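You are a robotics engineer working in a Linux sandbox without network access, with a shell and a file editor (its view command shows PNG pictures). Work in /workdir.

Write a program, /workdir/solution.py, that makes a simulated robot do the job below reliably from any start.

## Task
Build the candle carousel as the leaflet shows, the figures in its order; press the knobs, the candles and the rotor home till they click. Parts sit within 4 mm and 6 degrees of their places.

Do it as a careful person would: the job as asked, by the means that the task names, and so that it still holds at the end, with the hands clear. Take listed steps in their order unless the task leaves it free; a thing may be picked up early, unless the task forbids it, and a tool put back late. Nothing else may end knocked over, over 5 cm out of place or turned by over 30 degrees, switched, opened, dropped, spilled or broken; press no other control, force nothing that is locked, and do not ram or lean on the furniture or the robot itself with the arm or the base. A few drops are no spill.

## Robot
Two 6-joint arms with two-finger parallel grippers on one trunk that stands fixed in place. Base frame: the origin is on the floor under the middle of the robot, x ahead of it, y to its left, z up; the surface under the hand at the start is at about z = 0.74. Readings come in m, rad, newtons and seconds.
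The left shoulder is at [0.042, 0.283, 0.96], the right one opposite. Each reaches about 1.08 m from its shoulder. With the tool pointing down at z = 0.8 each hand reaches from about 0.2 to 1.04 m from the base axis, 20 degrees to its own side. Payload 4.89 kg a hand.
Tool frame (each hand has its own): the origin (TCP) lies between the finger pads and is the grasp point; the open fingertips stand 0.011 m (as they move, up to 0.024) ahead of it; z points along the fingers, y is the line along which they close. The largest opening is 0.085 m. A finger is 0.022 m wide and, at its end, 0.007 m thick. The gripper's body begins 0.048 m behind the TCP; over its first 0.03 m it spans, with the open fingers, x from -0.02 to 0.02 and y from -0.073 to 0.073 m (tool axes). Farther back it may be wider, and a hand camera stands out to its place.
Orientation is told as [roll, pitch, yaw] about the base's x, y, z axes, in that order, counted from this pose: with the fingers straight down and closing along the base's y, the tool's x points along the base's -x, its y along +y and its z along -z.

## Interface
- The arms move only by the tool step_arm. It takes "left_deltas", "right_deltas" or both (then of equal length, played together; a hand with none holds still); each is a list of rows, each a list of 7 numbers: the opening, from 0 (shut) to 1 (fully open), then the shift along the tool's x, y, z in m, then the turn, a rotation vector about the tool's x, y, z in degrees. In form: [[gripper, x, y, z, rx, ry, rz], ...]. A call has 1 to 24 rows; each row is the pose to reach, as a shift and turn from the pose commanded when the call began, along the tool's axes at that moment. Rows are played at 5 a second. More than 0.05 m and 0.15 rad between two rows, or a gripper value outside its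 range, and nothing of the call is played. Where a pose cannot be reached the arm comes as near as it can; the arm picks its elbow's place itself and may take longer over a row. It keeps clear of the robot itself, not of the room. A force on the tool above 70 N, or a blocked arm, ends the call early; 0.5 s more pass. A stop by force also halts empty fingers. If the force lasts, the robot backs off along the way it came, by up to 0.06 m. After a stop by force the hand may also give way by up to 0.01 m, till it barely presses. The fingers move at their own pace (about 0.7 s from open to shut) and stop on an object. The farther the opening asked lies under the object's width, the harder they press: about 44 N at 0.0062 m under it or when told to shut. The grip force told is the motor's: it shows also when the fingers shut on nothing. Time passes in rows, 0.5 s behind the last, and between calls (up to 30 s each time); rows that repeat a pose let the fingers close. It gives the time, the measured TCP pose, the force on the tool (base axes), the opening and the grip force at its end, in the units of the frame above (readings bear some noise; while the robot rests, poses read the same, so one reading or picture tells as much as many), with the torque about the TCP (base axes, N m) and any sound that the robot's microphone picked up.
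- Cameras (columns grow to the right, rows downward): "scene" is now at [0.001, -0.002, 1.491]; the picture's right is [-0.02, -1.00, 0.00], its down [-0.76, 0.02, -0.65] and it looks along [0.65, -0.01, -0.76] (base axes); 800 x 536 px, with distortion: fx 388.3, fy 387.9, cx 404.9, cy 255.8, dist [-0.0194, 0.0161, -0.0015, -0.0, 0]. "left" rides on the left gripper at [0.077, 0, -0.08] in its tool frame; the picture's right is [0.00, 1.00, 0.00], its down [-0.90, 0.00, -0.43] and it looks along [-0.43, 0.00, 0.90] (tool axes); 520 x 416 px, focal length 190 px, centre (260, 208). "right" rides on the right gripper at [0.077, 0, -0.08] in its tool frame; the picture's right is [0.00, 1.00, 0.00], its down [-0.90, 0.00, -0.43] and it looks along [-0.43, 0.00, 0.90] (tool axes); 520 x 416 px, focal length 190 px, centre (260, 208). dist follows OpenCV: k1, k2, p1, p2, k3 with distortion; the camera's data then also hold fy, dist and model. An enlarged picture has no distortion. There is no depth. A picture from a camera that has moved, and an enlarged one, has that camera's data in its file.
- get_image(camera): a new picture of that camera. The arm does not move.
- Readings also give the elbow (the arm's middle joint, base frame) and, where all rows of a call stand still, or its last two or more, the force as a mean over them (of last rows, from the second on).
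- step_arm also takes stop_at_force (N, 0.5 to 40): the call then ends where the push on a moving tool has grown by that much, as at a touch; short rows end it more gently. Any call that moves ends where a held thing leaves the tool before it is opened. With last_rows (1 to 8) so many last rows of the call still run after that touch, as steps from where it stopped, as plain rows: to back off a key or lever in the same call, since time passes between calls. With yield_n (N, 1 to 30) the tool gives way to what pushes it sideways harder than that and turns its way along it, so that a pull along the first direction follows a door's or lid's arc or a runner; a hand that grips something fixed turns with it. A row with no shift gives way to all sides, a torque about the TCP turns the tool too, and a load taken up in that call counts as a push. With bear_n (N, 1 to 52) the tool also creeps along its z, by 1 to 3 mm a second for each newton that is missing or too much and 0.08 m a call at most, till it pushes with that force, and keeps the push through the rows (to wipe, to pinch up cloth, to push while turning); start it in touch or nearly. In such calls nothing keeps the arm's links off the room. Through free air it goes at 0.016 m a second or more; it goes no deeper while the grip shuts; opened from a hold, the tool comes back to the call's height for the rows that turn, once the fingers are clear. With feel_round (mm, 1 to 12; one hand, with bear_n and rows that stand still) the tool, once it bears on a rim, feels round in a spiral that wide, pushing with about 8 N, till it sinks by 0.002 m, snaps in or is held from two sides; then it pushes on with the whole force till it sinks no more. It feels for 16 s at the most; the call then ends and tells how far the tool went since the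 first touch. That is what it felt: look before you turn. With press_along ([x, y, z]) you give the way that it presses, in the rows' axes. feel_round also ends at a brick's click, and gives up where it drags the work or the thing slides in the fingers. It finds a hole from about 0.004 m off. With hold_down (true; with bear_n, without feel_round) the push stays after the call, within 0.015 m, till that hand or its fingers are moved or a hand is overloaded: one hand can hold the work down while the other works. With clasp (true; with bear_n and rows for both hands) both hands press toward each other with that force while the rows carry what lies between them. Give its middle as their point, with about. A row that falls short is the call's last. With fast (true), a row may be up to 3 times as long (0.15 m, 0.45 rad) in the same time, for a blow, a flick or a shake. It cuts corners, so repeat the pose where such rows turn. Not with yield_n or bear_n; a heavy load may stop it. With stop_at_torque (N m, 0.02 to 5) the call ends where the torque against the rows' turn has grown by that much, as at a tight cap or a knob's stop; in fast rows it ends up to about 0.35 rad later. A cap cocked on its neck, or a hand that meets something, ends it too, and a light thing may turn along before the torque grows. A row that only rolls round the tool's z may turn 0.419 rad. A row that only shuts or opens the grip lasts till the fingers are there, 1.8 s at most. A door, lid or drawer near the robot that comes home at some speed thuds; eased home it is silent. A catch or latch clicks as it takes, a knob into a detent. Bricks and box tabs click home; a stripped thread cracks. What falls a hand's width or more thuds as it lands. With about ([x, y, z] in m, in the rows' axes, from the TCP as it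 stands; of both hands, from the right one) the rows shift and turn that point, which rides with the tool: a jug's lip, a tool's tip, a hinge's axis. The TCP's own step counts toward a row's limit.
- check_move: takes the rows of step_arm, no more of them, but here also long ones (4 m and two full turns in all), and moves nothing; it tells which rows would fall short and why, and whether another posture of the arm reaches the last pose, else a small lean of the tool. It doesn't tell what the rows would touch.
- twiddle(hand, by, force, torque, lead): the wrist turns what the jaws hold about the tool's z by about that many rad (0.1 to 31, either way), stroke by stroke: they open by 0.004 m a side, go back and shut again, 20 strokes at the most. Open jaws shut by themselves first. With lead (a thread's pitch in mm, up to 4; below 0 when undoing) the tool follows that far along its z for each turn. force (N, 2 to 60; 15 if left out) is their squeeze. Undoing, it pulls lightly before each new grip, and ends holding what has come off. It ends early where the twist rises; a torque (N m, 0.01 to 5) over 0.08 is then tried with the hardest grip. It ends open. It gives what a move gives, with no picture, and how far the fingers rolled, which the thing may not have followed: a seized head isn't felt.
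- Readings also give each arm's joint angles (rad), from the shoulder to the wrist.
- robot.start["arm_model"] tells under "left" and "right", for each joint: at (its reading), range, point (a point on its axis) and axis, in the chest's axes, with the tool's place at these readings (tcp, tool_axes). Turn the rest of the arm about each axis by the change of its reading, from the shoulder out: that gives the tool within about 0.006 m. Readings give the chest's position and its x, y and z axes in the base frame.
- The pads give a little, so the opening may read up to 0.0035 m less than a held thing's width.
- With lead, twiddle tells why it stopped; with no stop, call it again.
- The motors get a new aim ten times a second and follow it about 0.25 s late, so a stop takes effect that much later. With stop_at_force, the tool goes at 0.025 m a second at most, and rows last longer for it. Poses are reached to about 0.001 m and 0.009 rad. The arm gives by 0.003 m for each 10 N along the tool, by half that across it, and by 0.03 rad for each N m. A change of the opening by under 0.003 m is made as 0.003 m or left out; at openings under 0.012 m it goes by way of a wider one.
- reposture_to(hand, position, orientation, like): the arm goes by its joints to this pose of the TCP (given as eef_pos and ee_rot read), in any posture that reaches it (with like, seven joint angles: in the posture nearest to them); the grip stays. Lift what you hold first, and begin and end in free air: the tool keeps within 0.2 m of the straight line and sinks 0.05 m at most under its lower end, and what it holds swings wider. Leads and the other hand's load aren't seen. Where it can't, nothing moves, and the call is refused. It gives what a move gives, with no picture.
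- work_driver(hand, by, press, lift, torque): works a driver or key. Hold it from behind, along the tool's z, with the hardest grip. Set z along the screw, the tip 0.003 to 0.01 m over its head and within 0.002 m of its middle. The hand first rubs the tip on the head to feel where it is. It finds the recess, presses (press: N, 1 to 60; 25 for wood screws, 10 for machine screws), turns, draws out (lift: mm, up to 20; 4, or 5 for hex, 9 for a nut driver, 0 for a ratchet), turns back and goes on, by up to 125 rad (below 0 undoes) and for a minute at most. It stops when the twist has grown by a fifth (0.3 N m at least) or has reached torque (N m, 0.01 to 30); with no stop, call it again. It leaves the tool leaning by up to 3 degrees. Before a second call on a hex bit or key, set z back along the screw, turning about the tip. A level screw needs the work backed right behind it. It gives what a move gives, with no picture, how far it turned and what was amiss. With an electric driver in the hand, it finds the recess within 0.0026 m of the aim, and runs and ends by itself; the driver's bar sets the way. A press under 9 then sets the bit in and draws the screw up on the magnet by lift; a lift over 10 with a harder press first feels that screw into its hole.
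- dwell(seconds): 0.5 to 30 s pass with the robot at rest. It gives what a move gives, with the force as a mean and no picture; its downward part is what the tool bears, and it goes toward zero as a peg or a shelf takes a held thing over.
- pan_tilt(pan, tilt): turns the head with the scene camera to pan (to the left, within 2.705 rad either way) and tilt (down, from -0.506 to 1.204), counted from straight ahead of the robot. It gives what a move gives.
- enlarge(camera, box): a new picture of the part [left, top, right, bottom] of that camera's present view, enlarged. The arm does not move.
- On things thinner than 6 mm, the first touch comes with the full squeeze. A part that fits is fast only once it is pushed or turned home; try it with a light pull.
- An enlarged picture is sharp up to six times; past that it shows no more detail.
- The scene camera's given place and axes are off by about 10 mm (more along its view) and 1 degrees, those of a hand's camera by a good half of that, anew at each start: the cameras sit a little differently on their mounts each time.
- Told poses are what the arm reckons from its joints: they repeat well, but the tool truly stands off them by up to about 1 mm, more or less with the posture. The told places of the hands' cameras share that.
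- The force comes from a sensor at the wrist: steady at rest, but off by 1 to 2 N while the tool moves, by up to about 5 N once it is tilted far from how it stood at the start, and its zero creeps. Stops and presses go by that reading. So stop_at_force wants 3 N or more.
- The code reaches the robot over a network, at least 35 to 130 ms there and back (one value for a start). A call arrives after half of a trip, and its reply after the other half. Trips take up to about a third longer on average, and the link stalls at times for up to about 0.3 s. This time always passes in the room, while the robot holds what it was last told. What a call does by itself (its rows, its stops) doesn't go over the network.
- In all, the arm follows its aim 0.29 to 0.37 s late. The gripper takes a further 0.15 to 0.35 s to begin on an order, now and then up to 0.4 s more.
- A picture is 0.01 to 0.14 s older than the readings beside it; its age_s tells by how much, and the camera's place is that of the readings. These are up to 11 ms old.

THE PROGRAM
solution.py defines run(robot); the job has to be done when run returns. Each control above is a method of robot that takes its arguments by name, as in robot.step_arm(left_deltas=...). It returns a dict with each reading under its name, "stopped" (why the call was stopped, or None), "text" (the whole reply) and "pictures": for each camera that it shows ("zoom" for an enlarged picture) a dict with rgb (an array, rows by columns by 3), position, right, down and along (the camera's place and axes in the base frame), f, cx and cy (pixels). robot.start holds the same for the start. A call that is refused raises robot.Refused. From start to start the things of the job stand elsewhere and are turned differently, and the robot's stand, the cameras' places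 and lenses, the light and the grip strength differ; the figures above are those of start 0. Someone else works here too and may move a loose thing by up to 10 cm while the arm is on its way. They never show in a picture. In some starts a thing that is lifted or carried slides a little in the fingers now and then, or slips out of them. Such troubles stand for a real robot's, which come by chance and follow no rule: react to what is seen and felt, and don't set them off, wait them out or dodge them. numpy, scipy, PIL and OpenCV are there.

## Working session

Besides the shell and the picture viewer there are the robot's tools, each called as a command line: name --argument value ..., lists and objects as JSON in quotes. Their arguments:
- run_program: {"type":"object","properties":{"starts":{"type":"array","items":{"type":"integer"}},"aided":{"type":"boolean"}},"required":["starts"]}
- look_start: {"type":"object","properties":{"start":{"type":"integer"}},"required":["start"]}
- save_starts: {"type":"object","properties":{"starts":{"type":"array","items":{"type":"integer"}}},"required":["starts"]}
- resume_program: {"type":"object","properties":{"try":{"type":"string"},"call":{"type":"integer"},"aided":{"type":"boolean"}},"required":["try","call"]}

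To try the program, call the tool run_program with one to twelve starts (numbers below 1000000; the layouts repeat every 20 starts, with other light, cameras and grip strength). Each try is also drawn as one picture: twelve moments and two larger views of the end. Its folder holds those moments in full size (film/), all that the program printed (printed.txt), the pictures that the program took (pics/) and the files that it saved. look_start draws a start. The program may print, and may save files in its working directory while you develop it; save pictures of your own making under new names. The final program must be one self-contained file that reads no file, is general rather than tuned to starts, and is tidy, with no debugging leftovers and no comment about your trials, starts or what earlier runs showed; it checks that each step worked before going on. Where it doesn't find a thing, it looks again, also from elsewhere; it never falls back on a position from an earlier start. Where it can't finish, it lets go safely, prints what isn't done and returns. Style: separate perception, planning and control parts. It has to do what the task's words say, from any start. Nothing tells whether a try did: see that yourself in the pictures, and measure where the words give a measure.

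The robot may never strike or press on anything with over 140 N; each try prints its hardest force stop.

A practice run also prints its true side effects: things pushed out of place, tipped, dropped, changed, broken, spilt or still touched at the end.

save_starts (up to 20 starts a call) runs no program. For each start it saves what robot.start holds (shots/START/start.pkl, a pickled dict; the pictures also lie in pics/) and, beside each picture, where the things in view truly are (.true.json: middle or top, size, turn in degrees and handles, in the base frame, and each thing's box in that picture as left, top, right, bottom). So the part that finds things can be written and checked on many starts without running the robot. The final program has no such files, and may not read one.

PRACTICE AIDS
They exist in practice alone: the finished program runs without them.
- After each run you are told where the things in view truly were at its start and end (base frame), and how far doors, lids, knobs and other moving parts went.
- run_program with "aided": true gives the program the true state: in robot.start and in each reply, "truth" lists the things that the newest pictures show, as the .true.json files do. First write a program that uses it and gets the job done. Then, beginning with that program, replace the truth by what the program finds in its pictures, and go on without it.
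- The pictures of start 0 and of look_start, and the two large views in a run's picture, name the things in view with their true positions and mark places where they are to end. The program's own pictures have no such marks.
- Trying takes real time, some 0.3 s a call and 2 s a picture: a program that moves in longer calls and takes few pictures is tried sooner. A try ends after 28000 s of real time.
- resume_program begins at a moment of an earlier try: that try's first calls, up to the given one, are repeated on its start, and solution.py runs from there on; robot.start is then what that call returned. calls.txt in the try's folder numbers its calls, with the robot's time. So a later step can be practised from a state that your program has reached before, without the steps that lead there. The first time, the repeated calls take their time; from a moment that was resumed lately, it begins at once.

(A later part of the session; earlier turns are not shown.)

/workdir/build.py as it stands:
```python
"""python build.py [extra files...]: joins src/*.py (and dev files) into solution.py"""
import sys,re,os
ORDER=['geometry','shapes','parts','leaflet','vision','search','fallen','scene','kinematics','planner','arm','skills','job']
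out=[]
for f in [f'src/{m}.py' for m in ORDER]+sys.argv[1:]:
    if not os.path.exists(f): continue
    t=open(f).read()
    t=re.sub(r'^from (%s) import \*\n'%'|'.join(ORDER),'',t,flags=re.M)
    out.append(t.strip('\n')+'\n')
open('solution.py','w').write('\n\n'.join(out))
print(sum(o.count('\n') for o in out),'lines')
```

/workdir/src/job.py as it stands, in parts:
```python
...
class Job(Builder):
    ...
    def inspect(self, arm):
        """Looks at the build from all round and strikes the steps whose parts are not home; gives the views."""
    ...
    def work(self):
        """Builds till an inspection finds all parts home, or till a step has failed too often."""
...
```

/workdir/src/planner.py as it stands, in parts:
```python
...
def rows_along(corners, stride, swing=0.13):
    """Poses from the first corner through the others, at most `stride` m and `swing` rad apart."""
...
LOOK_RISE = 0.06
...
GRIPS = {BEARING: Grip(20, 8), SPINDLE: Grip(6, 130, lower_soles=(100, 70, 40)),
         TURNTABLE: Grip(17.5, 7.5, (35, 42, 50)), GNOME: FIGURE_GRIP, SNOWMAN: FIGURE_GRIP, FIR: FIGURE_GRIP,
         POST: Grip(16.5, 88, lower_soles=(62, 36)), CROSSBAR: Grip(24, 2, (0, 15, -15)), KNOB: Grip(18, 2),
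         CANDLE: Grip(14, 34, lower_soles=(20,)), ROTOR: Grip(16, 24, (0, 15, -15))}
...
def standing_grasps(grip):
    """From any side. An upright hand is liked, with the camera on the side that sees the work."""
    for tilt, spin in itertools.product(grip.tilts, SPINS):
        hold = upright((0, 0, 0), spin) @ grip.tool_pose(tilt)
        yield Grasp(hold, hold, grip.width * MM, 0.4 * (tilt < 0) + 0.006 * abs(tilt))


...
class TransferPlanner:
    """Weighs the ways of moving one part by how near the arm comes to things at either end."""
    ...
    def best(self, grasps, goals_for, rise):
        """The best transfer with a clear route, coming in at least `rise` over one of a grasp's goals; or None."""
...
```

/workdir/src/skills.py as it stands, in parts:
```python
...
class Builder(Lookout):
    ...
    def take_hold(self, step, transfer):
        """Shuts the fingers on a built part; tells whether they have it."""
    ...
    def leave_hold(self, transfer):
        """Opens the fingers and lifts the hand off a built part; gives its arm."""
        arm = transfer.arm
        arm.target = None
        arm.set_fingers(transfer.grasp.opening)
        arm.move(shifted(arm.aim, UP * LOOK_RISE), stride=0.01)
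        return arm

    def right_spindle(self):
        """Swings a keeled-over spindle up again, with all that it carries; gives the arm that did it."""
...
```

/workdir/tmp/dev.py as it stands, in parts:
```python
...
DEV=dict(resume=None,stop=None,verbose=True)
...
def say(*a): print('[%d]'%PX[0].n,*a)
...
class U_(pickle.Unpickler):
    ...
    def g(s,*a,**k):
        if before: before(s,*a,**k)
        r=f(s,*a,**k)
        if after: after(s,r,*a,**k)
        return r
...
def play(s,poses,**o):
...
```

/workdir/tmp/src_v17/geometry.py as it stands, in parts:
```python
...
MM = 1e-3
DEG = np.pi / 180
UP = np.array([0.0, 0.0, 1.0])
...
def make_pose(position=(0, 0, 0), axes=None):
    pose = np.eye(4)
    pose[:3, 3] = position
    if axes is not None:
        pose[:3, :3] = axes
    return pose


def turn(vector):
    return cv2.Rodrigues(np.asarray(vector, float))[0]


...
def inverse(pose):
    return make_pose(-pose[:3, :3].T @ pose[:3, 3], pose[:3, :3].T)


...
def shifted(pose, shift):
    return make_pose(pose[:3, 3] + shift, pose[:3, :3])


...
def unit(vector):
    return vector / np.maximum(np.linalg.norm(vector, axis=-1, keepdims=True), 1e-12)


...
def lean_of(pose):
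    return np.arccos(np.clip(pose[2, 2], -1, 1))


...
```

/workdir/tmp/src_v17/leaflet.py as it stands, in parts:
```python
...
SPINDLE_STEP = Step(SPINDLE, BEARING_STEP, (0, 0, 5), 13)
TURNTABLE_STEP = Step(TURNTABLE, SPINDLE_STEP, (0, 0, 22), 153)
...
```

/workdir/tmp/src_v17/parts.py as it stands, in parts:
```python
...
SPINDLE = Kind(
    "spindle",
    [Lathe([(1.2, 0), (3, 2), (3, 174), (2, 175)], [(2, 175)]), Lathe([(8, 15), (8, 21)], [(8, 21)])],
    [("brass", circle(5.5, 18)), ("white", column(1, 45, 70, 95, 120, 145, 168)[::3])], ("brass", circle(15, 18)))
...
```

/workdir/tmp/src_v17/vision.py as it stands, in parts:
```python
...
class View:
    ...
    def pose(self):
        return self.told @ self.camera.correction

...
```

```bash
cd /workdir && for d in runs/04[6-9]_* runs/050_* runs/054_*; do f=$d/full.txt; echo -n "${d#*start}:"; grep -m1 "built spindle" $f | awk '{printf "%s/", $NF}'; grep -m1 "built turntable" $f | awk '{printf "%s/", $NF}'; grep -m1 "built gnome" $f | awk '{printf "%s/", $NF}';  grep -m1 "built snowman" $f | awk '{printf "%s", $NF}'; echo -n "  "; done | fold -w 200; echo; awk '/STEP 1 /,/STEP 4 /' runs/054_start123/full.txt | grep "built\|Trouble\|peg\|plan" | cut -c1-120
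```

```text
76:4.5/4.2/5.9/6.0  78:4.3/0.4/5.6/5.0  86:4.2/0.4/5.7/4.9  88:4.5/4.3/5.9/5.4  91:4.0/2.1/5.8/4.9  92:4.5/0.5/5.4/5.4  93:4.1/3.2/6.5/  94:4.4/1.2/7.3/5.5  95:4.7/3.1/5.7/5.0  96:4.2/2.1/6.7/5.1  97:
4.0/3.2/5.6/5.6  98:4.6/0.4/8.7/5.2  100:4.2/3.4/6.0/  101:4.6/0.4/7.2/7.0  102:4.6/0.4/5.6/5.7  103:4.3/0.6/6.0/5.8  104:4.4/1.8/6.3/5.4  105:4.4/1.0/5.8/5.2  91:4.4/2.7/6.3/5.0  99:4.2/0.7/8.6/5.7  
106:4.3/0.3/5.5/4.8  107:4.7/1.9/6.3/5.2  108:4.7/3.1/5.8/5.1  109:4.6/1.7/5.8/5.3  110:4.2/0.1/5.4/5.6  111:4.4/1.5/5.6/5.0  112:4.0/0.5/6.8/5.2  113:4.1/2.2/6.2/5.4  114:4.3/0.2/4.5/5.0  115:4.7/3.3
/6.8/5.2  116:4.3/3.9/6.4/6.0  117:4.0/3.9/5.4/6.2  118:4.4/1.9/6.7/5.4  119:4.6/0.7/7.4/5.6  120:3.9/3.4/6.9/4.7  121:  121:4.6/1.0/5.8/6.1  122:4.4/0.4/5.7/5.8  123:4.6/2.3/5.5  124:4.5/3.9/6.4/5.6 
 125:4.5/3.6/5.5/5.4  126:4.2/0.2/6.6  127:4.5/3.9/6.0/5.5  128:4.5/0.2/5.6/5.3  
[93]  plan spindle left pick -64/30/-0 place -67/30/-0 cost 0.4 
[129]  built spindle [-0.1 -0.3  0. ] lean 4.6
[129]  plan turntable left pick 46/42/0 place 53/44/-4 cost 1.0 
[171]  built turntable [ 0.1  0.1 -0. ] lean 2.3
[171]  plan gnome left pick -60/35/0 place -7/37/-2 cost 1.0 
[190]   fit#46 measure_tipped peg q0.95 [ 0.3 -0.   0.2  0.   0.   0. ]
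[190]   peg tipped -0.9 fig out/on/up [ 0.8  0.4 14.3] lean 3.2 z 45.7
[192]   fit#48 measure_tipped peg q1.00 [ 0.1 -0.   0.   0.   0.   0. ]
[192]   peg tipped -0.6 fig out/on/up [ 1.  -0.2  4.5] lean 2.7 z 45.8
[194]   fit#50 measure_tipped peg q1.00 [ 0. -0.  0.  0.  0.  0.]
[194]   peg tipped -0.5 fig out/on/up [-0.  -0.   2.5] lean 2.6 z 45.6
[198]   fit#52 measure_tipped peg q1.00 [ 0. -0.  0.  0.  0.  0.]
[198]   peg tipped -0.5 fig out/on/up [ 1.3 -0.1  1.7] lean 2.5 z 45.7
[200]   fit#54 measure_tipped peg q1.00 [ 0.1 -0.   0.1  0.   0.   0. ]
[200]   peg tipped -1.4 fig out/on/up [ 0.2 -0.2  0.3] lean 3.4 z 45.7
[202]   fit#56 measure_tipped peg q1.00 [ 0. -0.  0.  0.  0.  0.]
[202]   peg tipped -1.5 fig out/on/up [ 0.  -0.1 -0.3] lean 3.6 z 45.5
[204]   fit#58 measure_tipped peg q1.00 [ 0. -0.  0.  0.  0.  0.]
[204]   peg tipped -1.4 fig out/on/up [-0.8 -0.2 -1.4] lean 3.6 z 45.4
[206]   fit#60 measure_tipped peg q1.00 [ 0. -0.  0.  0.  0.  0.]
[206]   peg tipped -1.5 fig out/on/up [-0.8 -0.1 -2.5] lean 3.6 z 45.6
[208]   fit#62 measure_tipped peg q1.00 [ 0.  -0.1 -0.   0.   0.   0. ]
[208]   peg tipped -1.4 fig out/on/up [-0.6  0.9 -3.6] lean 3.5 z 45.6
[210]   fit#64 measure_tipped peg q0.77 [0.1 0.2 0.1 0.  0.  0. ]
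[210]   peg tipped -1.8 fig out/on/up [-0.7  0.6 -5.3] lean 3.9 z 45.7
[212]   fit#66 measure_tipped peg q0.00 [0. 0. 0. 0. 0. 0.]
[212]   peg tipped -1.5 fig out/on/up [-0.7  1.  -6.5] lean 3.6 z 45.6
[214]   fit#68 measure_tipped peg q0.00 [0. 0. 0. 0. 0. 0.]
[214]   peg tipped -1.5 fig out/on/up [-0.6  0.9 -7.5] lean 3.6 z 45.6
[216]   fit#70 measure_tipped peg q0.00 [0. 0. 0. 0. 0. 0.]
[216]   peg tipped -1.9 fig out/on/up [-0.5  1.2 -8.6] lean 4.4 z 45.6
[218]   fit#72 measure_tipped peg q0.00 [0. 0. 0. 0. 0. 0.]
[218]   peg tipped -2.9 fig out/on/up [-0.7  1.2 -8.8] lean 5.1 z 45.5
[222]   fit#74 measure_tipped peg q0.00 [0. 0. 0. 0. 0. 0.]
Trouble: the turntable is not where it was.
Trouble: the spindle has keeled over.
```

```bash
cd /workdir && cat > tmp/keel.py <<'E'
DEV['keys']=('Trouble','Error','END','RES'); DEV['maxrec']=10; DEV['only']=[0,1,2,3]
BIAS=[0.0]; _wedging=wedging
def wedging(scene,spindle,side): return [shifted(p,side*BIAS[0]*MM) for p in _wedging(scene,spindle,side)]
def exp(px):
    job=Job(px); job.work(); sc=job.scene; res=[]
    for b in (0,1.2,-1.2,2.4,0,1.2,-1.2,2.4):
        try:
            if not sc.is_keeled_over:
                sp=sc.built[SPINDLE_STEP]
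                gs=[g for g in standing_grasps(GRIPS[SPINDLE]) if abs((sp.pose@g.pick)[2,1])<0.02]
                t=TransferPlanner(job.arms,sc,sp).best(gs,lambda g:[sp.pose],LOOK_RISE)
                job.take_hold(SPINDLE_STEP,t); arm=t.arm
                side=unit(sp.pose[:3,2]*(1,1,0)); foot=make_pose(sp.pose[:3,3]+side*.002)
                arm.play(rows_along([arm.aim,foot@make_pose(UP*.002,turn(np.cross(UP,side)*16*DEG))@inverse(foot)@arm.aim],.004))
                job.inspect(job.leave_hold(t))
            l0=lean_of(sc.built[SPINDLE_STEP].pose)/DEG
            if l0<10: res.append('%.1f:stood'%b); continue
            BIAS[0]=b
            job.inspect(job.right_spindle())
            res.append('%.1f:%.0f>%.1f'%(b,l0,lean_of(sc.built[TURNTABLE_STEP].pose)/DEG))
        except (Trouble,KeyError) as e: res.append(str(e)[:30]); break
    say('RES',' '.join(res))
DEV['exp']=exp
E
python build.py tmp/dev.py tmp/keel.py
```

```text
3324 lines
```

run_program --starts '[126,123,98,110]'

```text
start 126: the program ran to its end; ended at 1037 s after 541 calls; force stops 0; side effects: none; picture: runs/055_start126/film.png
truly, at the start (base frame, m): carousel base middle [0.495, -0.097, 0.756], turned 1.0 degrees; spindle bearing middle [0.674, -0.152, 0.749], turned -130.0 degrees; carousel spindle middle [0.774, -0.296, 0.832], turned 96.0 degrees; carousel turntable middle [0.52, 0.138, 0.752], turned -52.0 degrees; wooden fir middle [0.635, -0.204, 0.766], turned 148.0 degrees; wooden snowman middle [0.854, -0.379, 0.763], turned 61.0 degrees; wooden gnome middle [0.931, -0.341, 0.766], turned -23.0 degrees; carousel post middle [0.766, -0.227, 0.819], turned 96.0 degrees; carousel post middle [0.782, -0.364, 0.819], turned 96.0 degrees;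 carousel crossbar middle [0.715, -0.054, 0.745], turned 6.0 degrees; post knob middle [0.626, -0.303, 0.749], turned 21.0 degrees; post knob middle [0.717, -0.165, 0.749], turned 109.0 degrees; carousel rotor middle [0.759, 0.093, 0.761], turned 90.0 degrees; carousel candle middle [0.715, -0.233, 0.778], turned 96.0 degrees; carousel candle middle [0.72, -0.278, 0.778], turned 96.0 degrees; carousel candle middle [0.725, -0.324, 0.778], turned 96.0 degrees
truly, at the end (base frame, m): carousel base middle [0.495, -0.097, 0.756], turned 1.0 degrees; spindle bearing middle [0.494, -0.097, 0.767], turned -127.0 degrees; carousel spindle middle [0.482, -0.095, 0.85], turned 101.0 degrees; carousel turntable middle [0.489, -0.096, 0.797], turned -103.0 degrees; wooden fir middle [0.635, -0.204, 0.766], turned 148.0 degrees; wooden snowman middle [0.854, -0.379, 0.763], turned 61.0 degrees; wooden gnome middle [0.451, -0.087, 0.811], turned -125.0 degrees; carousel post middle [0.766, -0.227, 0.819], turned 96.0 degrees; carousel post middle [0.782, -0.364, 0.819], turned 96.0 degrees; carousel crossbar middle [0.715, -0.054, 0.745], turned 6.0 degrees; post knob middle [0.626, -0.303, 0.749], turned 21.0 degrees; post knob middle [0.717, -0.165, 0.749], turned 109.0 degrees; carousel rotor middle [0.759, 0.093, 0.761], turned 90.0 degrees; carousel candle middle [0.715, -0.233, 0.778], turned 96.0 degrees; carousel candle middle [0.72, -0.278, 0.778], turned 96.0 degrees; carousel candle middle [0.725, -0.324, 0.778], turned 96.0 degrees
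[541] RES 0.0:37>34.2 1.2:35>6.1 -1.2:35>5.5 2.4:35>33.4 0.0:35>33.3 1.2:35>33.2 -1.2:35>32.5 2.4:35>9.2
END t=1037 open []

real 981 s, cpu 86, calls 541, pics 190

start 123: the program ran to its end; ended at 985 s after 508 calls; force stops 0; side effects: none; picture: runs/055_start123/film.png
truly, at the start (base frame, m): carousel base middle [0.663, 0.089, 0.756], turned -82.0 degrees; spindle bearing middle [0.712, -0.075, 0.749], turned -16.0 degrees; carousel spindle middle [0.805, -0.198, 0.832], turned 86.0 degrees; carousel turntable middle [0.53, 0.305, 0.752], turned 31.0 degrees; wooden fir middle [0.59, -0.071, 0.766], turned -151.0 degrees; wooden snowman middle [0.471, -0.254, 0.763], turned 102.0 degrees; wooden gnome middle [0.514, -0.155, 0.766], turned 13.0 degrees; carousel post middle [0.81, -0.129, 0.819], turned 86.0 degrees; carousel post middle [0.801, -0.267, 0.819], turned 86.0 degrees; carousel crossbar middle [0.818, 0.077, 0.745], turned 82.0 degrees; post knob middle [0.485, 0.117, 0.749], turned 124.0 degrees; post knob middle [0.516, -0.02, 0.749], turned -144.0 degrees; carousel rotor middle [0.713, 0.322, 0.761], turned 0.0 degrees; carousel candle middle [0.758, -0.126, 0.778], turned 86.0 degrees; carousel candle middle [0.755, -0.172, 0.778], turned 86.0 degrees; carousel candle middle [0.752, -0.217, 0.778], turned 86.0 degrees
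truly, at the end (base frame, m): carousel base middle [0.663, 0.089, 0.756], turned -82.0 degrees; spindle bearing middle [0.662, 0.089, 0.767], turned -34.0 degrees; carousel spindle middle [0.655, 0.088, 0.85], turned 70.0 degrees; carousel turntable middle [0.659, 0.089, 0.796], turned 27.0 degrees; wooden fir middle [0.59, -0.071, 0.766], turned -151.0 degrees; wooden snowman middle [0.471, -0.254, 0.763], turned 102.0 degrees; wooden gnome middle [0.621, 0.09, 0.813], turned 57.0 degrees; carousel post middle [0.81, -0.129, 0.819], turned 86.0 degrees; carousel post middle [0.801, -0.267, 0.819], turned 86.0 degrees; carousel crossbar middle [0.818, 0.077, 0.745], turned 82.0 degrees; post knob middle [0.485, 0.117, 0.749], turned 124.0 degrees; post knob middle [0.516, -0.02, 0.749], turned -144.0 degrees; carousel rotor middle [0.713, 0.322, 0.761], turned 0.0 degrees; carousel candle middle [0.758, -0.126, 0.778], turned 86.0 degrees; carousel candle middle [0.755, -0.172, 0.778], turned 86.0 degrees; carousel candle middle [0.752, -0.217, 0.778], turned 86.0 degrees
[508] RES 0.0:35>31.9 1.2:35>35.6 -1.2:36>6.8 2.4:35>6.9 0.0:35>6.4 1.2:35>6.5 -1.2:35>37.9 2.4:40>7.1
END t=985 open ['gnome']

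real 970 s, cpu 85, calls 508, pics 180

start 98: the program ran to its end; ended at 1068 s after 554 calls; force stops 0; side effects: none; picture: runs/055_start98/film.png
truly, at the start (base frame, m): carousel base middle [0.604, 0.074, 0.756], turned -90.0 degrees; spindle bearing middle [0.581, -0.173, 0.749], turned -145.0 degrees; carousel spindle middle [0.763, -0.162, 0.832], turned 79.0 degrees; carousel turntable middle [0.502, 0.283, 0.752], turned -96.0 degrees; wooden fir middle [0.392, -0.002, 0.766], turned 161.0 degrees; wooden snowman middle [0.487, -0.179, 0.763], turned -154.0 degrees; wooden gnome middle [0.517, -0.058, 0.766], turned 78.0 degrees; carousel post middle [0.776, -0.094, 0.819], turned 79.0 degrees; carousel post middle [0.75, -0.23, 0.819], turned 79.0 degrees; carousel crossbar middle [0.767, 0.097, 0.745], turned -90.0 degrees; post knob middle [0.434, -0.245, 0.749], turned -174.0 degrees; post knob middle [0.462, 0.034, 0.749], turned -148.0 degrees; carousel rotor middle [0.689, 0.297, 0.761], turned 76.0 degrees; carousel candle middle [0.725, -0.084, 0.778], turned 79.0 degrees; carousel candle middle [0.716, -0.129, 0.778], turned 79.0 degrees; carousel candle middle [0.707, -0.174, 0.778], turned 79.0 degrees
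truly, at the end (base frame, m): carousel base middle [0.604, 0.074, 0.756], turned -90.0 degrees; carousel spindle middle [0.595, 0.073, 0.85], turned 71.0 degrees; carousel turntable middle [0.6, 0.073, 0.796], turned -82.0 degrees; wooden fir middle [0.392, -0.002, 0.766], turned 161.0 degrees; wooden snowman middle [0.487, -0.179, 0.763], turned -154.0 degrees; wooden gnome middle [0.561, 0.068, 0.813], turned 142.0 degrees; carousel post middle [0.776, -0.094, 0.819], turned 79.0 degrees; carousel post middle [0.75, -0.23, 0.819], turned 79.0 degrees; carousel crossbar middle [0.767, 0.097, 0.745], turned -90.0 degrees; post knob middle [0.434, -0.245, 0.749], turned -174.0 degrees; post knob middle [0.462, 0.034, 0.749], turned -148.0 degrees; carousel rotor middle [0.689, 0.297, 0.761], turned 76.0 degrees; carousel candle middle [0.725, -0.084, 0.778], turned 79.0 degrees; carousel candle middle [0.716, -0.129, 0.778], turned 79.0 degrees; carousel candle middle [0.707, -0.174, 0.778], turned 79.0 degrees; carousel candle middle [0.699, -0.22, 0.778], turned 79.0 degrees
[554] RES 0.0:35>6.5 1.2:35>9.3 -1.2:35>6.3 2.4:35>6.4 0.0:35>6.5 1.2:35>6.3 -1.2:35>33.6 2.4:35>6.6
END t=1068 open []

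real 1025 s, cpu 89, calls 554, pics 199

start 110: the program ran to its end; ended at 1221 s after 630 calls; force stops 0; side effects: none; picture: runs/055_start110/film.png
truly, at the start (base frame, m): carousel base middle [0.657, 0.017, 0.756], turned -91.0 degrees; spindle bearing middle [0.524, -0.324, 0.749], turned 171.0 degrees; carousel spindle middle [0.811, -0.252, 0.832], turned 101.0 degrees; carousel turntable middle [0.51, 0.261, 0.752], turned 169.0 degrees; wooden fir middle [0.465, -0.133, 0.766], turned 11.0 degrees; wooden snowman middle [0.507, -0.189, 0.763], turned 123.0 degrees; wooden gnome middle [0.626, -0.234, 0.766], turned 129.0 degrees; carousel post middle [0.798, -0.184, 0.819], turned 101.0 degrees; carousel post middle [0.824, -0.32, 0.819], turned 101.0 degrees; carousel crossbar middle [0.809, 0.04, 0.745], turned 100.0 degrees; post knob middle [0.931, -0.29, 0.749], turned -5.0 degrees; post knob middle [0.515, -0.043, 0.749], turned -106.0 degrees; carousel rotor middle [0.767, 0.28, 0.761], turned -92.0 degrees; carousel candle middle [0.747, -0.194, 0.778], turned 101.0 degrees; carousel candle middle [0.756, -0.239, 0.778], turned 101.0 degrees; carousel candle middle [0.764, -0.284, 0.778], turned 101.0 degrees
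truly, at the end (base frame, m): carousel base middle [0.657, 0.017, 0.756], turned -91.0 degrees; carousel spindle middle [0.651, 0.014, 0.85], turned 105.0 degrees; carousel turntable middle [0.654, 0.016, 0.796], turned 149.0 degrees; wooden fir middle [0.465, -0.133, 0.766], turned 11.0 degrees; wooden snowman middle [0.507, -0.189, 0.763], turned 123.0 degrees; wooden gnome middle [0.616, 0.015, 0.814], turned 165.0 degrees; carousel post middle [0.798, -0.184, 0.819], turned 101.0 degrees; carousel post middle [0.824, -0.32, 0.819], turned 101.0 degrees; carousel crossbar middle [0.809, 0.04, 0.745], turned 100.0 degrees; post knob middle [0.931, -0.29, 0.749], turned -5.0 degrees; post knob middle [0.515, -0.043, 0.749], turned -106.0 degrees; carousel rotor middle [0.767, 0.28, 0.761], turned -92.0 degrees; carousel candle middle [0.747, -0.194, 0.778], turned 101.0 degrees; carousel candle middle [0.756, -0.239, 0.778], turned 101.0 degrees; carousel candle middle [0.764, -0.284, 0.778], turned 101.0 degrees; carousel candle middle [0.773, -0.329, 0.778], turned 101.0 degrees
Trouble: the turntable has been moved.
[630] RES 0.0:35>6.1 1.2:35>5.9 -1.2:35>6.3 2.4:36>6.0 0.0:35>6.9 1.2:35>6.0 -1.2:35>5.9 2.4:35>5.5
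END t=1221 open []

real 1169 s, cpu 120, calls 630, pics 230
```

```bash
cd /workdir && ./mk "DEV['keys']=('Trouble','Error','NOT','END','TOP','WANTED','Not done','RIGHTED','AFTER ALL'); DEV['maxrec']=14"; df -h /workdir | tail -1
```

```text
3302 lines
/dev/vda        252G   24G   58G  29% /
```

run_program --starts '[129,130,131,132,133,134,135,136]'

```text
start 129: the program ran to its end; ended at 1216 s after 904 calls; force stops 0; side effects: none; picture: runs/056_start129/film.png
truly, at the start (base frame, m): carousel base middle [0.669, 0.036, 0.756], turned -94.0 degrees; spindle bearing middle [0.663, -0.143, 0.749], turned -178.0 degrees; carousel spindle middle [0.79, -0.235, 0.832], turned 89.0 degrees; carousel turntable middle [0.61, 0.234, 0.752], turned -113.0 degrees; wooden fir middle [0.861, -0.381, 0.766], turned 135.0 degrees; wooden snowman middle [0.614, -0.143, 0.763], turned -136.0 degrees; wooden gnome middle [0.604, -0.258, 0.766], turned -84.0 degrees; carousel post middle [0.791, -0.166, 0.819], turned 89.0 degrees; carousel post middle [0.788, -0.304, 0.819], turned 89.0 degrees; carousel crossbar middle [0.83, -0.036, 0.745], turned -85.0 degrees; post knob middle [0.582, -0.193, 0.749], turned -41.0 degrees; post knob middle [0.521, 0.034, 0.749], turned 154.0 degrees; carousel rotor middle [0.78, 0.235, 0.761], turned 90.0 degrees; carousel candle middle [0.739, -0.164, 0.778], turned 89.0 degrees; carousel candle middle [0.738, -0.21, 0.778], turned 89.0 degrees; carousel candle middle [0.737, -0.256, 0.778], turned 89.0 degrees
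truly, at the end (base frame, m): carousel base middle [0.669, 0.036, 0.756], turned -94.0 degrees; spindle bearing middle [0.669, 0.036, 0.767], turned -7.0 degrees; carousel spindle middle [0.669, 0.035, 0.85], turned 87.0 degrees; carousel turntable middle [0.669, 0.035, 0.796], turned -86.0 degrees; wooden fir middle [0.689, 0.005, 0.817], turned 132.0 degrees; wooden snowman middle [0.684, 0.068, 0.815], turned 179.0 degrees; wooden gnome middle [0.633, 0.032, 0.817], turned -42.0 degrees; carousel post middle [0.664, -0.038, 0.832], turned 86.0 degrees; carousel post middle [0.674, 0.11, 0.832], turned 86.0 degrees; carousel crossbar middle [0.67, 0.036, 0.888], turned -94.0 degrees; post knob middle [0.664, -0.038, 0.906], turned 176.0 degrees; post knob middle [0.674, 0.11, 0.906], turned -169.0 degrees; carousel rotor middle [0.668, 0.035, 0.947], turned 86.0 degrees; carousel candle middle [0.736, 0.084, 0.791], turned 53.0 degrees; carousel candle middle [0.728, -0.021, 0.791], turned 100.0 degrees; carousel candle middle [0.603, -0.012, 0.791], turned 86.0 degrees
Trouble: the bearing slipped out of the fingers.
Trouble: the bearing is not home.
END t=1216 open []

real 1373 s, cpu 120, calls 904, pics 341

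start 130: the program ran to its end; ended at 1093 s after 823 calls; force stops 0; side effects: none; picture: runs/056_start130/film.png
truly, at the start (base frame, m): carousel base middle [0.657, 0.017, 0.756], turned -91.0 degrees; spindle bearing middle [0.524, -0.324, 0.749], turned 171.0 degrees; carousel spindle middle [0.811, -0.252, 0.832], turned 101.0 degrees; carousel turntable middle [0.51, 0.261, 0.752], turned 169.0 degrees; wooden fir middle [0.465, -0.133, 0.766], turned 11.0 degrees; wooden snowman middle [0.507, -0.189, 0.763], turned 123.0 degrees; wooden gnome middle [0.626, -0.234, 0.766], turned 129.0 degrees; carousel post middle [0.798, -0.184, 0.819], turned 101.0 degrees; carousel post middle [0.824, -0.32, 0.819], turned 101.0 degrees; carousel crossbar middle [0.809, 0.04, 0.745], turned 100.0 degrees; post knob middle [0.931, -0.29, 0.749], turned -5.0 degrees; post knob middle [0.515, -0.043, 0.749], turned -106.0 degrees; carousel rotor middle [0.767, 0.28, 0.761], turned -92.0 degrees; carousel candle middle [0.747, -0.194, 0.778], turned 101.0 degrees; carousel candle middle [0.756, -0.239, 0.778], turned 101.0 degrees; carousel candle middle [0.764, -0.284, 0.778], turned 101.0 degrees
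truly, at the end (base frame, m): carousel base middle [0.657, 0.017, 0.756], turned -91.0 degrees; carousel spindle middle [0.658, 0.015, 0.85], turned 105.0 degrees; carousel turntable middle [0.657, 0.016, 0.796], turned 152.0 degrees; wooden fir middle [0.676, -0.015, 0.817], turned 10.0 degrees; wooden snowman middle [0.674, 0.047, 0.815], turned 152.0 degrees; wooden gnome middle [0.621, 0.014, 0.817], turned 128.0 degrees; carousel post middle [0.656, -0.057, 0.832], turned 102.0 degrees; carousel post middle [0.658, 0.09, 0.832], turned 105.0 degrees; carousel crossbar middle [0.658, 0.016, 0.888], turned 89.0 degrees; post knob middle [0.656, -0.057, 0.906], turned -67.0 degrees; post knob middle [0.658, 0.091, 0.906], turned -148.0 degrees; carousel rotor middle [0.658, 0.014, 0.947], turned -91.0 degrees; carousel candle middle [0.721, 0.069, 0.791], turned 134.0 degrees; carousel candle middle [0.719, -0.037, 0.791], turned 104.0 degrees; carousel candle middle [0.594, -0.035, 0.791], turned 14.0 degrees; carousel candle middle [0.595, 0.07, 0.791], turned 164.0 degrees
[812]   NOT HOME rotor [ -3.2  -4.7   0.3   1.6   0.4 -90.2]
END t=1093 open []

real 1275 s, cpu 99, calls 823, pics 300

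start 131: the program ran to its end; ended at 1080 s after 807 calls; force stops 0; side effects: none; picture: runs/056_start131/film.png
truly, at the start (base frame, m): carousel base middle [0.593, -0.048, 0.756], turned 171.0 degrees; spindle bearing middle [0.431, -0.224, 0.749], turned 107.0 degrees; carousel spindle middle [0.729, -0.359, 0.832], turned 92.0 degrees; carousel turntable middle [0.61, 0.231, 0.752], turned -180.0 degrees; wooden fir middle [0.876, -0.338, 0.766], turned -90.0 degrees; wooden snowman middle [0.762, -0.051, 0.763], turned -74.0 degrees; wooden gnome middle [0.586, -0.309, 0.766], turned 139.0 degrees; carousel post middle [0.727, -0.291, 0.819], turned 92.0 degrees; carousel post middle [0.731, -0.428, 0.819], turned 92.0 degrees; carousel crossbar middle [0.83, -0.098, 0.745], turned 89.0 degrees; post knob middle [0.612, -0.254, 0.749], turned -14.0 degrees; post knob middle [0.479, -0.409, 0.749], turned -7.0 degrees; carousel rotor middle [0.76, 0.202, 0.761], turned -179.0 degrees; carousel candle middle [0.675, -0.292, 0.778], turned 92.0 degrees; carousel candle middle [0.676, -0.338, 0.778], turned 92.0 degrees; carousel candle middle [0.678, -0.384, 0.778], turned 92.0 degrees
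truly, at the end (base frame, m): carousel base middle [0.593, -0.048, 0.756], turned 171.0 degrees; carousel spindle middle [0.593, -0.047, 0.85], turned 97.0 degrees; carousel turntable middle [0.594, -0.048, 0.796], turned 28.0 degrees; wooden fir middle [0.611, -0.08, 0.818], turned -84.0 degrees; wooden snowman middle [0.613, -0.017, 0.814], turned -96.0 degrees; wooden gnome middle [0.558, -0.047, 0.816], turned 149.0 degrees; carousel post middle [0.52, -0.036, 0.832], turned 96.0 degrees; carousel post middle [0.666, -0.06, 0.832], turned 112.0 degrees; carousel crossbar middle [0.594, -0.048, 0.888], turned 171.0 degrees; post knob middle [0.666, -0.06, 0.906], turned -109.0 degrees; post knob middle [0.52, -0.036, 0.906], turned 96.0 degrees; carousel rotor middle [0.592, -0.046, 0.947], turned 171.0 degrees; carousel candle middle [0.635, -0.118, 0.791], turned 111.0 degrees; carousel candle middle [0.531, -0.101, 0.791], turned 96.0 degrees; carousel candle middle [0.551, 0.023, 0.791], turned 81.0 degrees; carousel candle middle [0.655, 0.006, 0.791], turned 51.0 degrees
[796]   RIGHTED rotor
END t=1080 open []

real 1274 s, cpu 99, calls 807, pics 300

start 132: the program ran to its end; ended at 1050 s after 848 calls; force stops 0; side effects: none; picture: runs/056_start132/film.png
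truly, at the start (base frame, m): carousel base middle [0.713, -0.038, 0.756], turned -94.0 degrees; spindle bearing middle [0.566, -0.259, 0.749], turned -70.0 degrees; carousel spindle middle [0.859, -0.315, 0.832], turned 85.0 degrees; carousel turntable middle [0.506, 0.157, 0.752], turned 177.0 degrees; wooden fir middle [0.673, -0.216, 0.766], turned -10.0 degrees; wooden snowman middle [0.555, -0.146, 0.763], turned 116.0 degrees; wooden gnome middle [0.512, -0.013, 0.766], turned 38.0 degrees; carousel post middle [0.865, -0.246, 0.819], turned 85.0 degrees; carousel post middle [0.853, -0.383, 0.819], turned 85.0 degrees; carousel crossbar middle [0.86, -0.025, 0.745], turned 84.0 degrees; post knob middle [0.622, -0.381, 0.749], turned -67.0 degrees; post knob middle [0.486, -0.191, 0.749], turned -86.0 degrees; carousel rotor middle [0.714, 0.256, 0.761], turned 98.0 degrees; carousel candle middle [0.813, -0.241, 0.778], turned 85.0 degrees; carousel candle middle [0.809, -0.287, 0.778], turned 85.0 degrees; carousel candle middle [0.805, -0.333, 0.778], turned 85.0 degrees
truly, at the end (base frame, m): carousel base middle [0.714, -0.038, 0.756], turned -94.0 degrees; carousel spindle middle [0.713, -0.038, 0.85], turned 86.0 degrees; carousel turntable middle [0.714, -0.038, 0.796], turned 148.0 degrees; wooden fir middle [0.731, -0.07, 0.817], turned 48.0 degrees; wooden snowman middle [0.733, -0.007, 0.815], turned 113.0 degrees; wooden gnome middle [0.678, -0.036, 0.816], turned 20.0 degrees; carousel post middle [0.709, -0.112, 0.832], turned 86.0 degrees; carousel post middle [0.718, 0.036, 0.832], turned 87.0 degrees; carousel crossbar middle [0.714, -0.037, 0.888], turned 86.0 degrees; post knob middle [0.718, 0.036, 0.906], turned -165.0 degrees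; post knob middle [0.709, -0.112, 0.906], turned 161.0 degrees; carousel rotor middle [0.712, -0.038, 0.947], turned 86.0 degrees; carousel candle middle [0.78, 0.01, 0.791], turned 56.0 degrees; carousel candle middle [0.773, -0.095, 0.791], turned 87.0 degrees; carousel candle middle [0.647, -0.086, 0.791], turned 86.0 degrees; carousel candle middle [0.655, 0.019, 0.791], turned 176.0 degrees
[837]   RIGHTED rotor
END t=1050 open []

real 1264 s, cpu 99, calls 848, pics 314

start 133: the program ran to its end; ended at 1048 s after 804 calls; force stops 0; side effects: none; picture: runs/056_start133/film.png
truly, at the start (base frame, m): carousel base middle [0.663, 0.076, 0.756], turned -89.0 degrees; spindle bearing middle [0.502, -0.182, 0.749], turned -169.0 degrees; carousel spindle middle [0.784, -0.142, 0.832], turned 94.0 degrees; carousel turntable middle [0.458, 0.242, 0.752], turned 127.0 degrees; wooden fir middle [0.598, -0.167, 0.766], turned -119.0 degrees; wooden snowman middle [0.774, -0.271, 0.763], turned 129.0 degrees; wooden gnome middle [0.917, -0.257, 0.766], turned 73.0 degrees; carousel post middle [0.78, -0.073, 0.819], turned 94.0 degrees; carousel post middle [0.789, -0.211, 0.819], turned 94.0 degrees; carousel crossbar middle [0.493, -0.014, 0.745], turned 76.0 degrees; post knob middle [0.923, -0.203, 0.749], turned 144.0 degrees; post knob middle [0.596, -0.106, 0.749], turned 115.0 degrees; carousel rotor middle [0.706, 0.35, 0.761], turned 91.0 degrees; carousel candle middle [0.728, -0.077, 0.778], turned 94.0 degrees; carousel candle middle [0.731, -0.123, 0.778], turned 94.0 degrees; carousel candle middle [0.734, -0.169, 0.778], turned 94.0 degrees
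truly, at the end (base frame, m): carousel base middle [0.663, 0.076, 0.756], turned -90.0 degrees; carousel spindle middle [0.662, 0.077, 0.85], turned 88.0 degrees; carousel turntable middle [0.662, 0.077, 0.796], turned 34.0 degrees; wooden fir middle [0.682, 0.047, 0.817], turned -74.0 degrees; wooden snowman middle [0.678, 0.109, 0.814], turned -98.0 degrees; wooden gnome middle [0.626, 0.074, 0.817], turned -5.0 degrees; carousel post middle [0.663, 0.003, 0.832], turned 91.0 degrees; carousel post middle [0.663, 0.15, 0.832], turned 90.0 degrees; carousel crossbar middle [0.663, 0.077, 0.888], turned 90.0 degrees; post knob middle [0.663, 0.003, 0.906], turned -37.0 degrees; post knob middle [0.663, 0.151, 0.906], turned -165.0 degrees; carousel rotor middle [0.661, 0.079, 0.947], turned 90.0 degrees; carousel candle middle [0.725, 0.129, 0.791], turned 90.0 degrees; carousel candle middle [0.726, 0.024, 0.791], turned 105.0 degrees; carousel candle middle [0.601, 0.023, 0.791], turned 1.0 degrees; carousel candle middle [0.6, 0.129, 0.791], turned 165.0 degrees
Trouble: there is no room to look.
END t=1048 open []

real 1265 s, cpu 106, calls 804, pics 301

start 134: the program ran to its end; ended at 1051 s after 819 calls; force stops 0; side effects: none; picture: runs/056_start134/film.png
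truly, at the start (base frame, m): carousel base middle [0.566, -0.091, 0.756], turned -20.0 degrees; spindle bearing middle [0.394, -0.377, 0.749], turned 154.0 degrees; carousel spindle middle [0.727, -0.341, 0.832], turned 88.0 degrees; carousel turntable middle [0.576, 0.201, 0.752], turned -77.0 degrees; wooden fir middle [0.784, -0.417, 0.766], turned -171.0 degrees; wooden snowman middle [0.541, -0.31, 0.763], turned 60.0 degrees; wooden gnome middle [0.461, -0.321, 0.766], turned -165.0 degrees; carousel post middle [0.729, -0.272, 0.819], turned 88.0 degrees; carousel post middle [0.724, -0.41, 0.819], turned 88.0 degrees; carousel crossbar middle [0.764, -0.067, 0.745], turned -91.0 degrees; post knob middle [0.856, -0.331, 0.749], turned 152.0 degrees; post knob middle [0.617, -0.274, 0.749], turned -102.0 degrees; carousel rotor middle [0.73, 0.135, 0.761], turned 90.0 degrees; carousel candle middle [0.677, -0.27, 0.778], turned 88.0 degrees; carousel candle middle [0.676, -0.316, 0.778], turned 88.0 degrees; carousel candle middle [0.674, -0.362, 0.778], turned 88.0 degrees
truly, at the end (base frame, m): carousel base middle [0.566, -0.091, 0.756], turned -20.0 degrees; carousel spindle middle [0.565, -0.091, 0.85], turned 82.0 degrees; carousel turntable middle [0.565, -0.09, 0.796], turned 140.0 degrees; wooden fir middle [0.578, -0.125, 0.817], turned 168.0 degrees; wooden snowman middle [0.589, -0.062, 0.815], turned 85.0 degrees; wooden gnome middle [0.529, -0.084, 0.817], turned -112.0 degrees; carousel post middle [0.636, -0.116, 0.832], turned 86.0 degrees; carousel post middle [0.497, -0.065, 0.832], turned 85.0 degrees; carousel crossbar middle [0.566, -0.091, 0.888], turned -20.0 degrees; post knob middle [0.636, -0.116, 0.906], turned -107.0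 degrees; post knob middle [0.497, -0.065, 0.906], turned -170.0 degrees; carousel rotor middle [0.565, -0.092, 0.947], turned 70.0 degrees; carousel candle middle [0.538, -0.014, 0.791], turned 99.0 degrees; carousel candle middle [0.637, -0.05, 0.791], turned 84.0 degrees; carousel candle middle [0.594, -0.168, 0.791], turned 84.0 degrees; carousel candle middle [0.495, -0.132, 0.791], turned 114.0 degrees
[806]   RIGHTED rotor
END t=1051 open []

real 1276 s, cpu 104, calls 819, pics 308

start 135: the program ran to its end; ended at 1399 s after 1052 calls; force stops 0; side effects: none; picture: runs/056_start135/film.png
truly, at the start (base frame, m): carousel base middle [0.615, 0.072, 0.756], turned -83.0 degrees; spindle bearing middle [0.412, -0.149, 0.749], turned 57.0 degrees; carousel spindle middle [0.72, -0.193, 0.832], turned 74.0 degrees; carousel turntable middle [0.422, 0.19, 0.752], turned 169.0 degrees; wooden fir middle [0.471, -0.024, 0.766], turned -31.0 degrees; wooden snowman middle [0.516, -0.145, 0.763], turned -135.0 degrees; wooden gnome middle [0.848, -0.217, 0.766], turned -38.0 degrees; carousel post middle [0.739, -0.127, 0.819], turned 74.0 degrees; carousel post middle [0.701, -0.26, 0.819], turned 74.0 degrees; carousel crossbar middle [0.761, 0.043, 0.745], turned -90.0 degrees; post knob middle [0.531, -0.07, 0.749], turned -152.0 degrees; post knob middle [0.426, -0.104, 0.749], turned -142.0 degrees; carousel rotor middle [0.68, 0.32, 0.761], turned 66.0 degrees; carousel candle middle [0.689, -0.113, 0.778], turned 74.0 degrees; carousel candle middle [0.676, -0.157, 0.778], turned 74.0 degrees; carousel candle middle [0.663, -0.201, 0.778], turned 74.0 degrees
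truly, at the end (base frame, m): carousel base middle [0.615, 0.073, 0.756], turned -83.0 degrees; carousel spindle middle [0.614, 0.071, 0.85], turned 65.0 degrees; carousel turntable middle [0.614, 0.071, 0.796], turned 156.0 degrees; wooden fir middle [0.636, 0.042, 0.816], turned -10.0 degrees; wooden snowman middle [0.629, 0.104, 0.815], turned -144.0 degrees; wooden gnome middle [0.578, 0.067, 0.817], turned -108.0 degrees; carousel post middle [0.623, -0.001, 0.832], turned 67.0 degrees; carousel post middle [0.606, 0.146, 0.832], turned 66.0 degrees; carousel crossbar middle [0.614, 0.071, 0.888], turned -83.0 degrees; post knob middle [0.623, -0.001, 0.906], turned 172.0 degrees; post knob middle [0.606, 0.146, 0.906], turned 60.0 degrees; carousel rotor middle [0.615, 0.07, 0.947], turned 97.0 degrees; carousel candle middle [0.671, 0.132, 0.791], turned 66.0 degrees; carousel candle middle [0.683, 0.027, 0.791], turned 36.0 degrees; carousel candle middle [0.558, 0.013, 0.791], turned 66.0 degrees; carousel candle middle [0.546, 0.118, 0.791], turned 128.0 degrees
Trouble: the knob is not where it was.
Trouble: the rotor does not go in.
END t=1399 open []

real 1664 s, cpu 137, calls 1052, pics 339

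start 136: the program ran to its end; ended at 1314 s after 942 calls; force stops 0; side effects: none; picture: runs/056_start136/film.png
truly, at the start (base frame, m): carousel base middle [0.629, -0.038, 0.756], turned -4.0 degrees; spindle bearing middle [0.847, -0.389, 0.749], turned 171.0 degrees; carousel spindle middle [0.738, -0.258, 0.832], turned 103.0 degrees; carousel turntable middle [0.449, 0.181, 0.752], turned 43.0 degrees; wooden fir middle [0.449, -0.291, 0.766], turned -22.0 degrees; wooden snowman middle [0.594, -0.27, 0.763], turned 47.0 degrees; wooden gnome middle [0.437, -0.125, 0.766], turned 104.0 degrees; carousel post middle [0.722, -0.191, 0.819], turned 103.0 degrees; carousel post middle [0.754, -0.325, 0.819], turned 103.0 degrees; carousel crossbar middle [0.785, -0.049, 0.745], turned 92.0 degrees; post knob middle [0.5, -0.294, 0.749], turned -117.0 degrees; post knob middle [0.484, -0.079, 0.749], turned -33.0 degrees; carousel rotor middle [0.65, 0.191, 0.761], turned 121.0 degrees; carousel candle middle [0.672, -0.203, 0.778], turned 103.0 degrees; carousel candle middle [0.682, -0.248, 0.778], turned 103.0 degrees; carousel candle middle [0.693, -0.292, 0.778], turned 103.0 degrees
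truly, at the end (base frame, m): carousel base middle [0.629, -0.038, 0.756], turned -3.0 degrees; spindle bearing middle [0.629, -0.037, 0.767], turned 165.0 degrees; carousel spindle middle [0.629, -0.038, 0.85], turned 102.0 degrees; carousel turntable middle [0.629, -0.037, 0.796], turned 28.0 degrees; wooden fir middle [0.646, -0.07, 0.816], turned 37.0 degrees; wooden snowman middle [0.649, -0.007, 0.814], turned 15.0 degrees; wooden gnome middle [0.593, -0.036, 0.817], turned 101.0 degrees; carousel post middle [0.556, -0.033, 0.832], turned 85.0 degrees; carousel post middle [0.703, -0.043, 0.832], turned 102.0 degrees; carousel crossbar middle [0.629, -0.037, 0.888], turned -4.0 degrees; post knob middle [0.703, -0.043, 0.906], turned -48.0 degrees; post knob middle [0.556, -0.033, 0.906], turned 84.0 degrees; carousel rotor middle [0.631, -0.039, 0.947], turned 131.0 degrees; carousel candle middle [0.678, -0.104, 0.791], turned 101.0 degrees; carousel candle middle [0.573, -0.097, 0.791], turned 101.0 degrees; carousel candle middle [0.581, 0.028, 0.791], turned 128.0 degrees
Trouble: the turntable slid in the fingers.
Trouble: the turntable slid in the fingers.
Trouble: the turntable does not go down.
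Trouble: the fir slid in the fingers.
[930]   RIGHTED rotor
END t=1314 open []

real 1579 s, cpu 115, calls 942, pics 343
```

```bash
cd /workdir; for s in 129 130 131 132 133 134 135 136; do echo $s $(grep "OFF AXIS" runs/056_start$s/full.txt | tail -1); done; echo; awk '/STEP 15 /,0' runs/056_start135/full.txt | grep -v "sharpen\|measure_seated \(cand\|knob\|post\|gnome\|fir\|snow\|cross\|turn\)" | cut -c1-130 | head -60
```

```text
129 [904] OFF AXIS 1.5 [-1.3 0.9] bar [-0. -0.4]
130 [823] OFF AXIS 2.6 [-2.6 -0.1] bar [-0.8 -0.2]
131 [807] OFF AXIS 2.5 [-1.9 1.6] bar [ 0.2 -0.3]
132 [848] OFF AXIS 1.6 [-0.5 1.5] bar [ 1.1 -0.4]
133 [804] OFF AXIS 2.8 [2.3 1.6] bar [ 0.2 -0. ]
134 [819] OFF AXIS 1.7 [0.9 1.5] bar [ 0.1 -0.4]
135 [1052] OFF AXIS 2.6 [-2.5 -0.3] bar [-1.1 0.6]
136 [942] OFF AXIS 1.7 [ 1.3 -1. ] bar [-0.5 0.7]

[790] STEP 15 rotor 
[790]  plan rotor left pick -115/-0/0 place -128/-1/0 cost 0.3 
[800]   fit#421 measure_seated spindle q0.91 [-0.7 -0.6 -0.   0.7 -0.7 -0. ]
[804]   fit#423 measure_resting rotor q0.94 [ 0.  0.  0. -0.  0. -0.]
[807]   fit#424 take rotor q0.93 [-0.1  0.1 -0.2 -0.  -0.   0. ]
[807]   fit#425 take rotor q0.94 [-0.   0.  -0.1  0.  -0.   0. ]
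[809]   fit#426 measure_gripped rotor q0.94 [-0.1  0.2  0.  -0.  -0.  -0. ]
[816]   fit#428 measure_seated spindle q0.89 [-0.  -0.   0.   0.3  0.3 -0. ]
[818]   fit#429 refined rotor q0.92 [-0.  0. -0. -0.  0. -0.]
[818]   fit#430 refined rotor q0.93 [-0.   0.   0.  -0.1  0.  -0. ]
[825]   sink False F [-0.3 -1.1  7.7] part [ -1.3  -1.2 198.3]
[831]   sink False F [-0.6 -0.4  7.6] part [ -0.7  -1.5 198.3]
[839]   sink False F [-0.3 -0.7  7.6] part [ -0.9   0.1 198.3]
[847]   sink False F [-0.5 -0.6  7.5] part [ -2.3  -0.6 198.2]
[853]   sink False F [-0.7 -0.6  7.9] part [ -1.9  -3.1 198.3]
[859]   sink False F [-0.4 -0.2  7.3] part [ -0.1  -1.  198.1]
[865]   sink False F [-0.3  0.   7.9] part [ -2.6  -2.  198.4]
[873]   sink False F [ 0.  -0.6  7.4] part [ -0.6  -2.5 198.2]
[879]   sink False F [ 0.1 -1.   7.6] part [  0.6  -1.8 198.2]
[887]   sink False F [-0.4 -0.6  7.7] part [ -0.6  -0.9 198.2]
[895]   sink False F [-0.3 -0.7  7.8] part [ -0.   -0.2 198.3]
[903]   sink False F [-0.5 -0.6  7.8] part [ -2.3   0.2 198.1]
[909]   sink False F [-0.6 -1.   7.8] part [ -3.3  -1.2 198.3]
[915]   sink False F [-0.6 -0.7  7.8] part [ -1.7  -1.9 198.1]
[921]   sink False F [-0.7 -1.   7.5] part [ -1.3   1.7 198.3]
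[928]   sink False F [-0.7 -0.7  7.4] part [  0.7  -0.6 198. ]
Trouble: the rotor does not go in.
[939]  recovered; loose:  ['rotor']
[939] STEP 15 rotor 
[947]   fit#443 refined rotor q0.92 [-0.  -0.  -0.1 -0.1 -0.   0. ]
[947]   fit#444 refined rotor q0.92 [-0.  -0.1 -0.1 -0.1 -0.   0. ]
[952]   sink False F [-0.5 -0.8  7.7] part [ -1.4  -1.5 197.9]
[958]   sink False F [-0.6 -0.7  7.9] part [ -0.9  -0.8 197.8]
[965]   sink False F [-0.6 -1.1  7.8] part [ -0.4  -2.5 198. ]
[971]   sink False F [-0.3 -1.4  7.3] part [ -2.5  -0.8 197.9]
[977]   sink False F [-0.6 -0.9  7.6] part [  0.2  -1.3 198. ]
[983]   sink False F [-0.7 -1.1  7.7] part [ -1.7   0.  197.9]
[989]   sink False F [-0.8 -1.2  7.6] part [ -2.3  -3.6 197.8]
[995]   sink False F [ 0.1 -1.1  7.4] part [ -0.   -0.5 197.9]
[1002]   sink False F [-0.7 -1.1  7.7] part [ -3.1  -2.8 198. ]
[1009]   sink False F [-0.7 -1.4  7.9] part [ -0.3   0.7 198. ]
[1017]   sink False F [-0.1 -0.9  7.2] part [  1.3  -2.4 197.9]
[1025]   sink True F [ 0.  -0.5  1.3] part [ -2.8   0.7 193. ]
[1026]   play 2 6 True F [ 0.1 -0.6  1.5] w16.0 err [0.1 0.8 0.5] part [ -2.1   0.7 189.4]
[1027]   play 7 6 False F [-0.5 -0.8  2.7] w16.0 err [0.6 1.  0. ] part [ -1.9   0.  187. ]
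[1032]   ! heard: snap
[1041]   fit#446 measure_seated rotor q0.93 [ 0.1 -0.  -0.2  0.3  0.1  0.1]
[1041]   home rotor [ -1.5   1.1  -0.2   0.   -0.2 -44.9]
[1041]  built rotor [-1.5  1.1 -0. ] lean 0.6
[1051]   fit#448 measure_seated spindle q0.83 [-0.6 -0.3  0.   0.8 -0.2 -0. ]
[1051]   fit#459 measure_seated rotor q0.89 [-0.6 -0.2 -0.  -0.4  0.5 -0. ]
[1051]   OFF AXIS 2.6 [-2.5 -0.3] bar [-1.1  0.6]
[1051]   OFF AXIS 2.6 [-2.5 -0.3] bar [-1.1  0.6]
[1051]   OFF AXIS 2.6 [-2.5 -0.3] bar [-1.1  0.6]
[1051]   OFF AXIS 2.6 [-2.5 -0.3] bar [-1.1  0.6]
[1051]   OFF AXIS 2.6 [-2.5 -0.3] bar [-1.1  0.6]
[1051]   OFF AXIS 2.6 [-2.5 -0.3] bar [-1.1  0.6]
[1052]   OFF AXIS 2.6 [-2.5 -0.3] bar [-1.1  0.6]
The carousel is built.
END t=1399 open []
```

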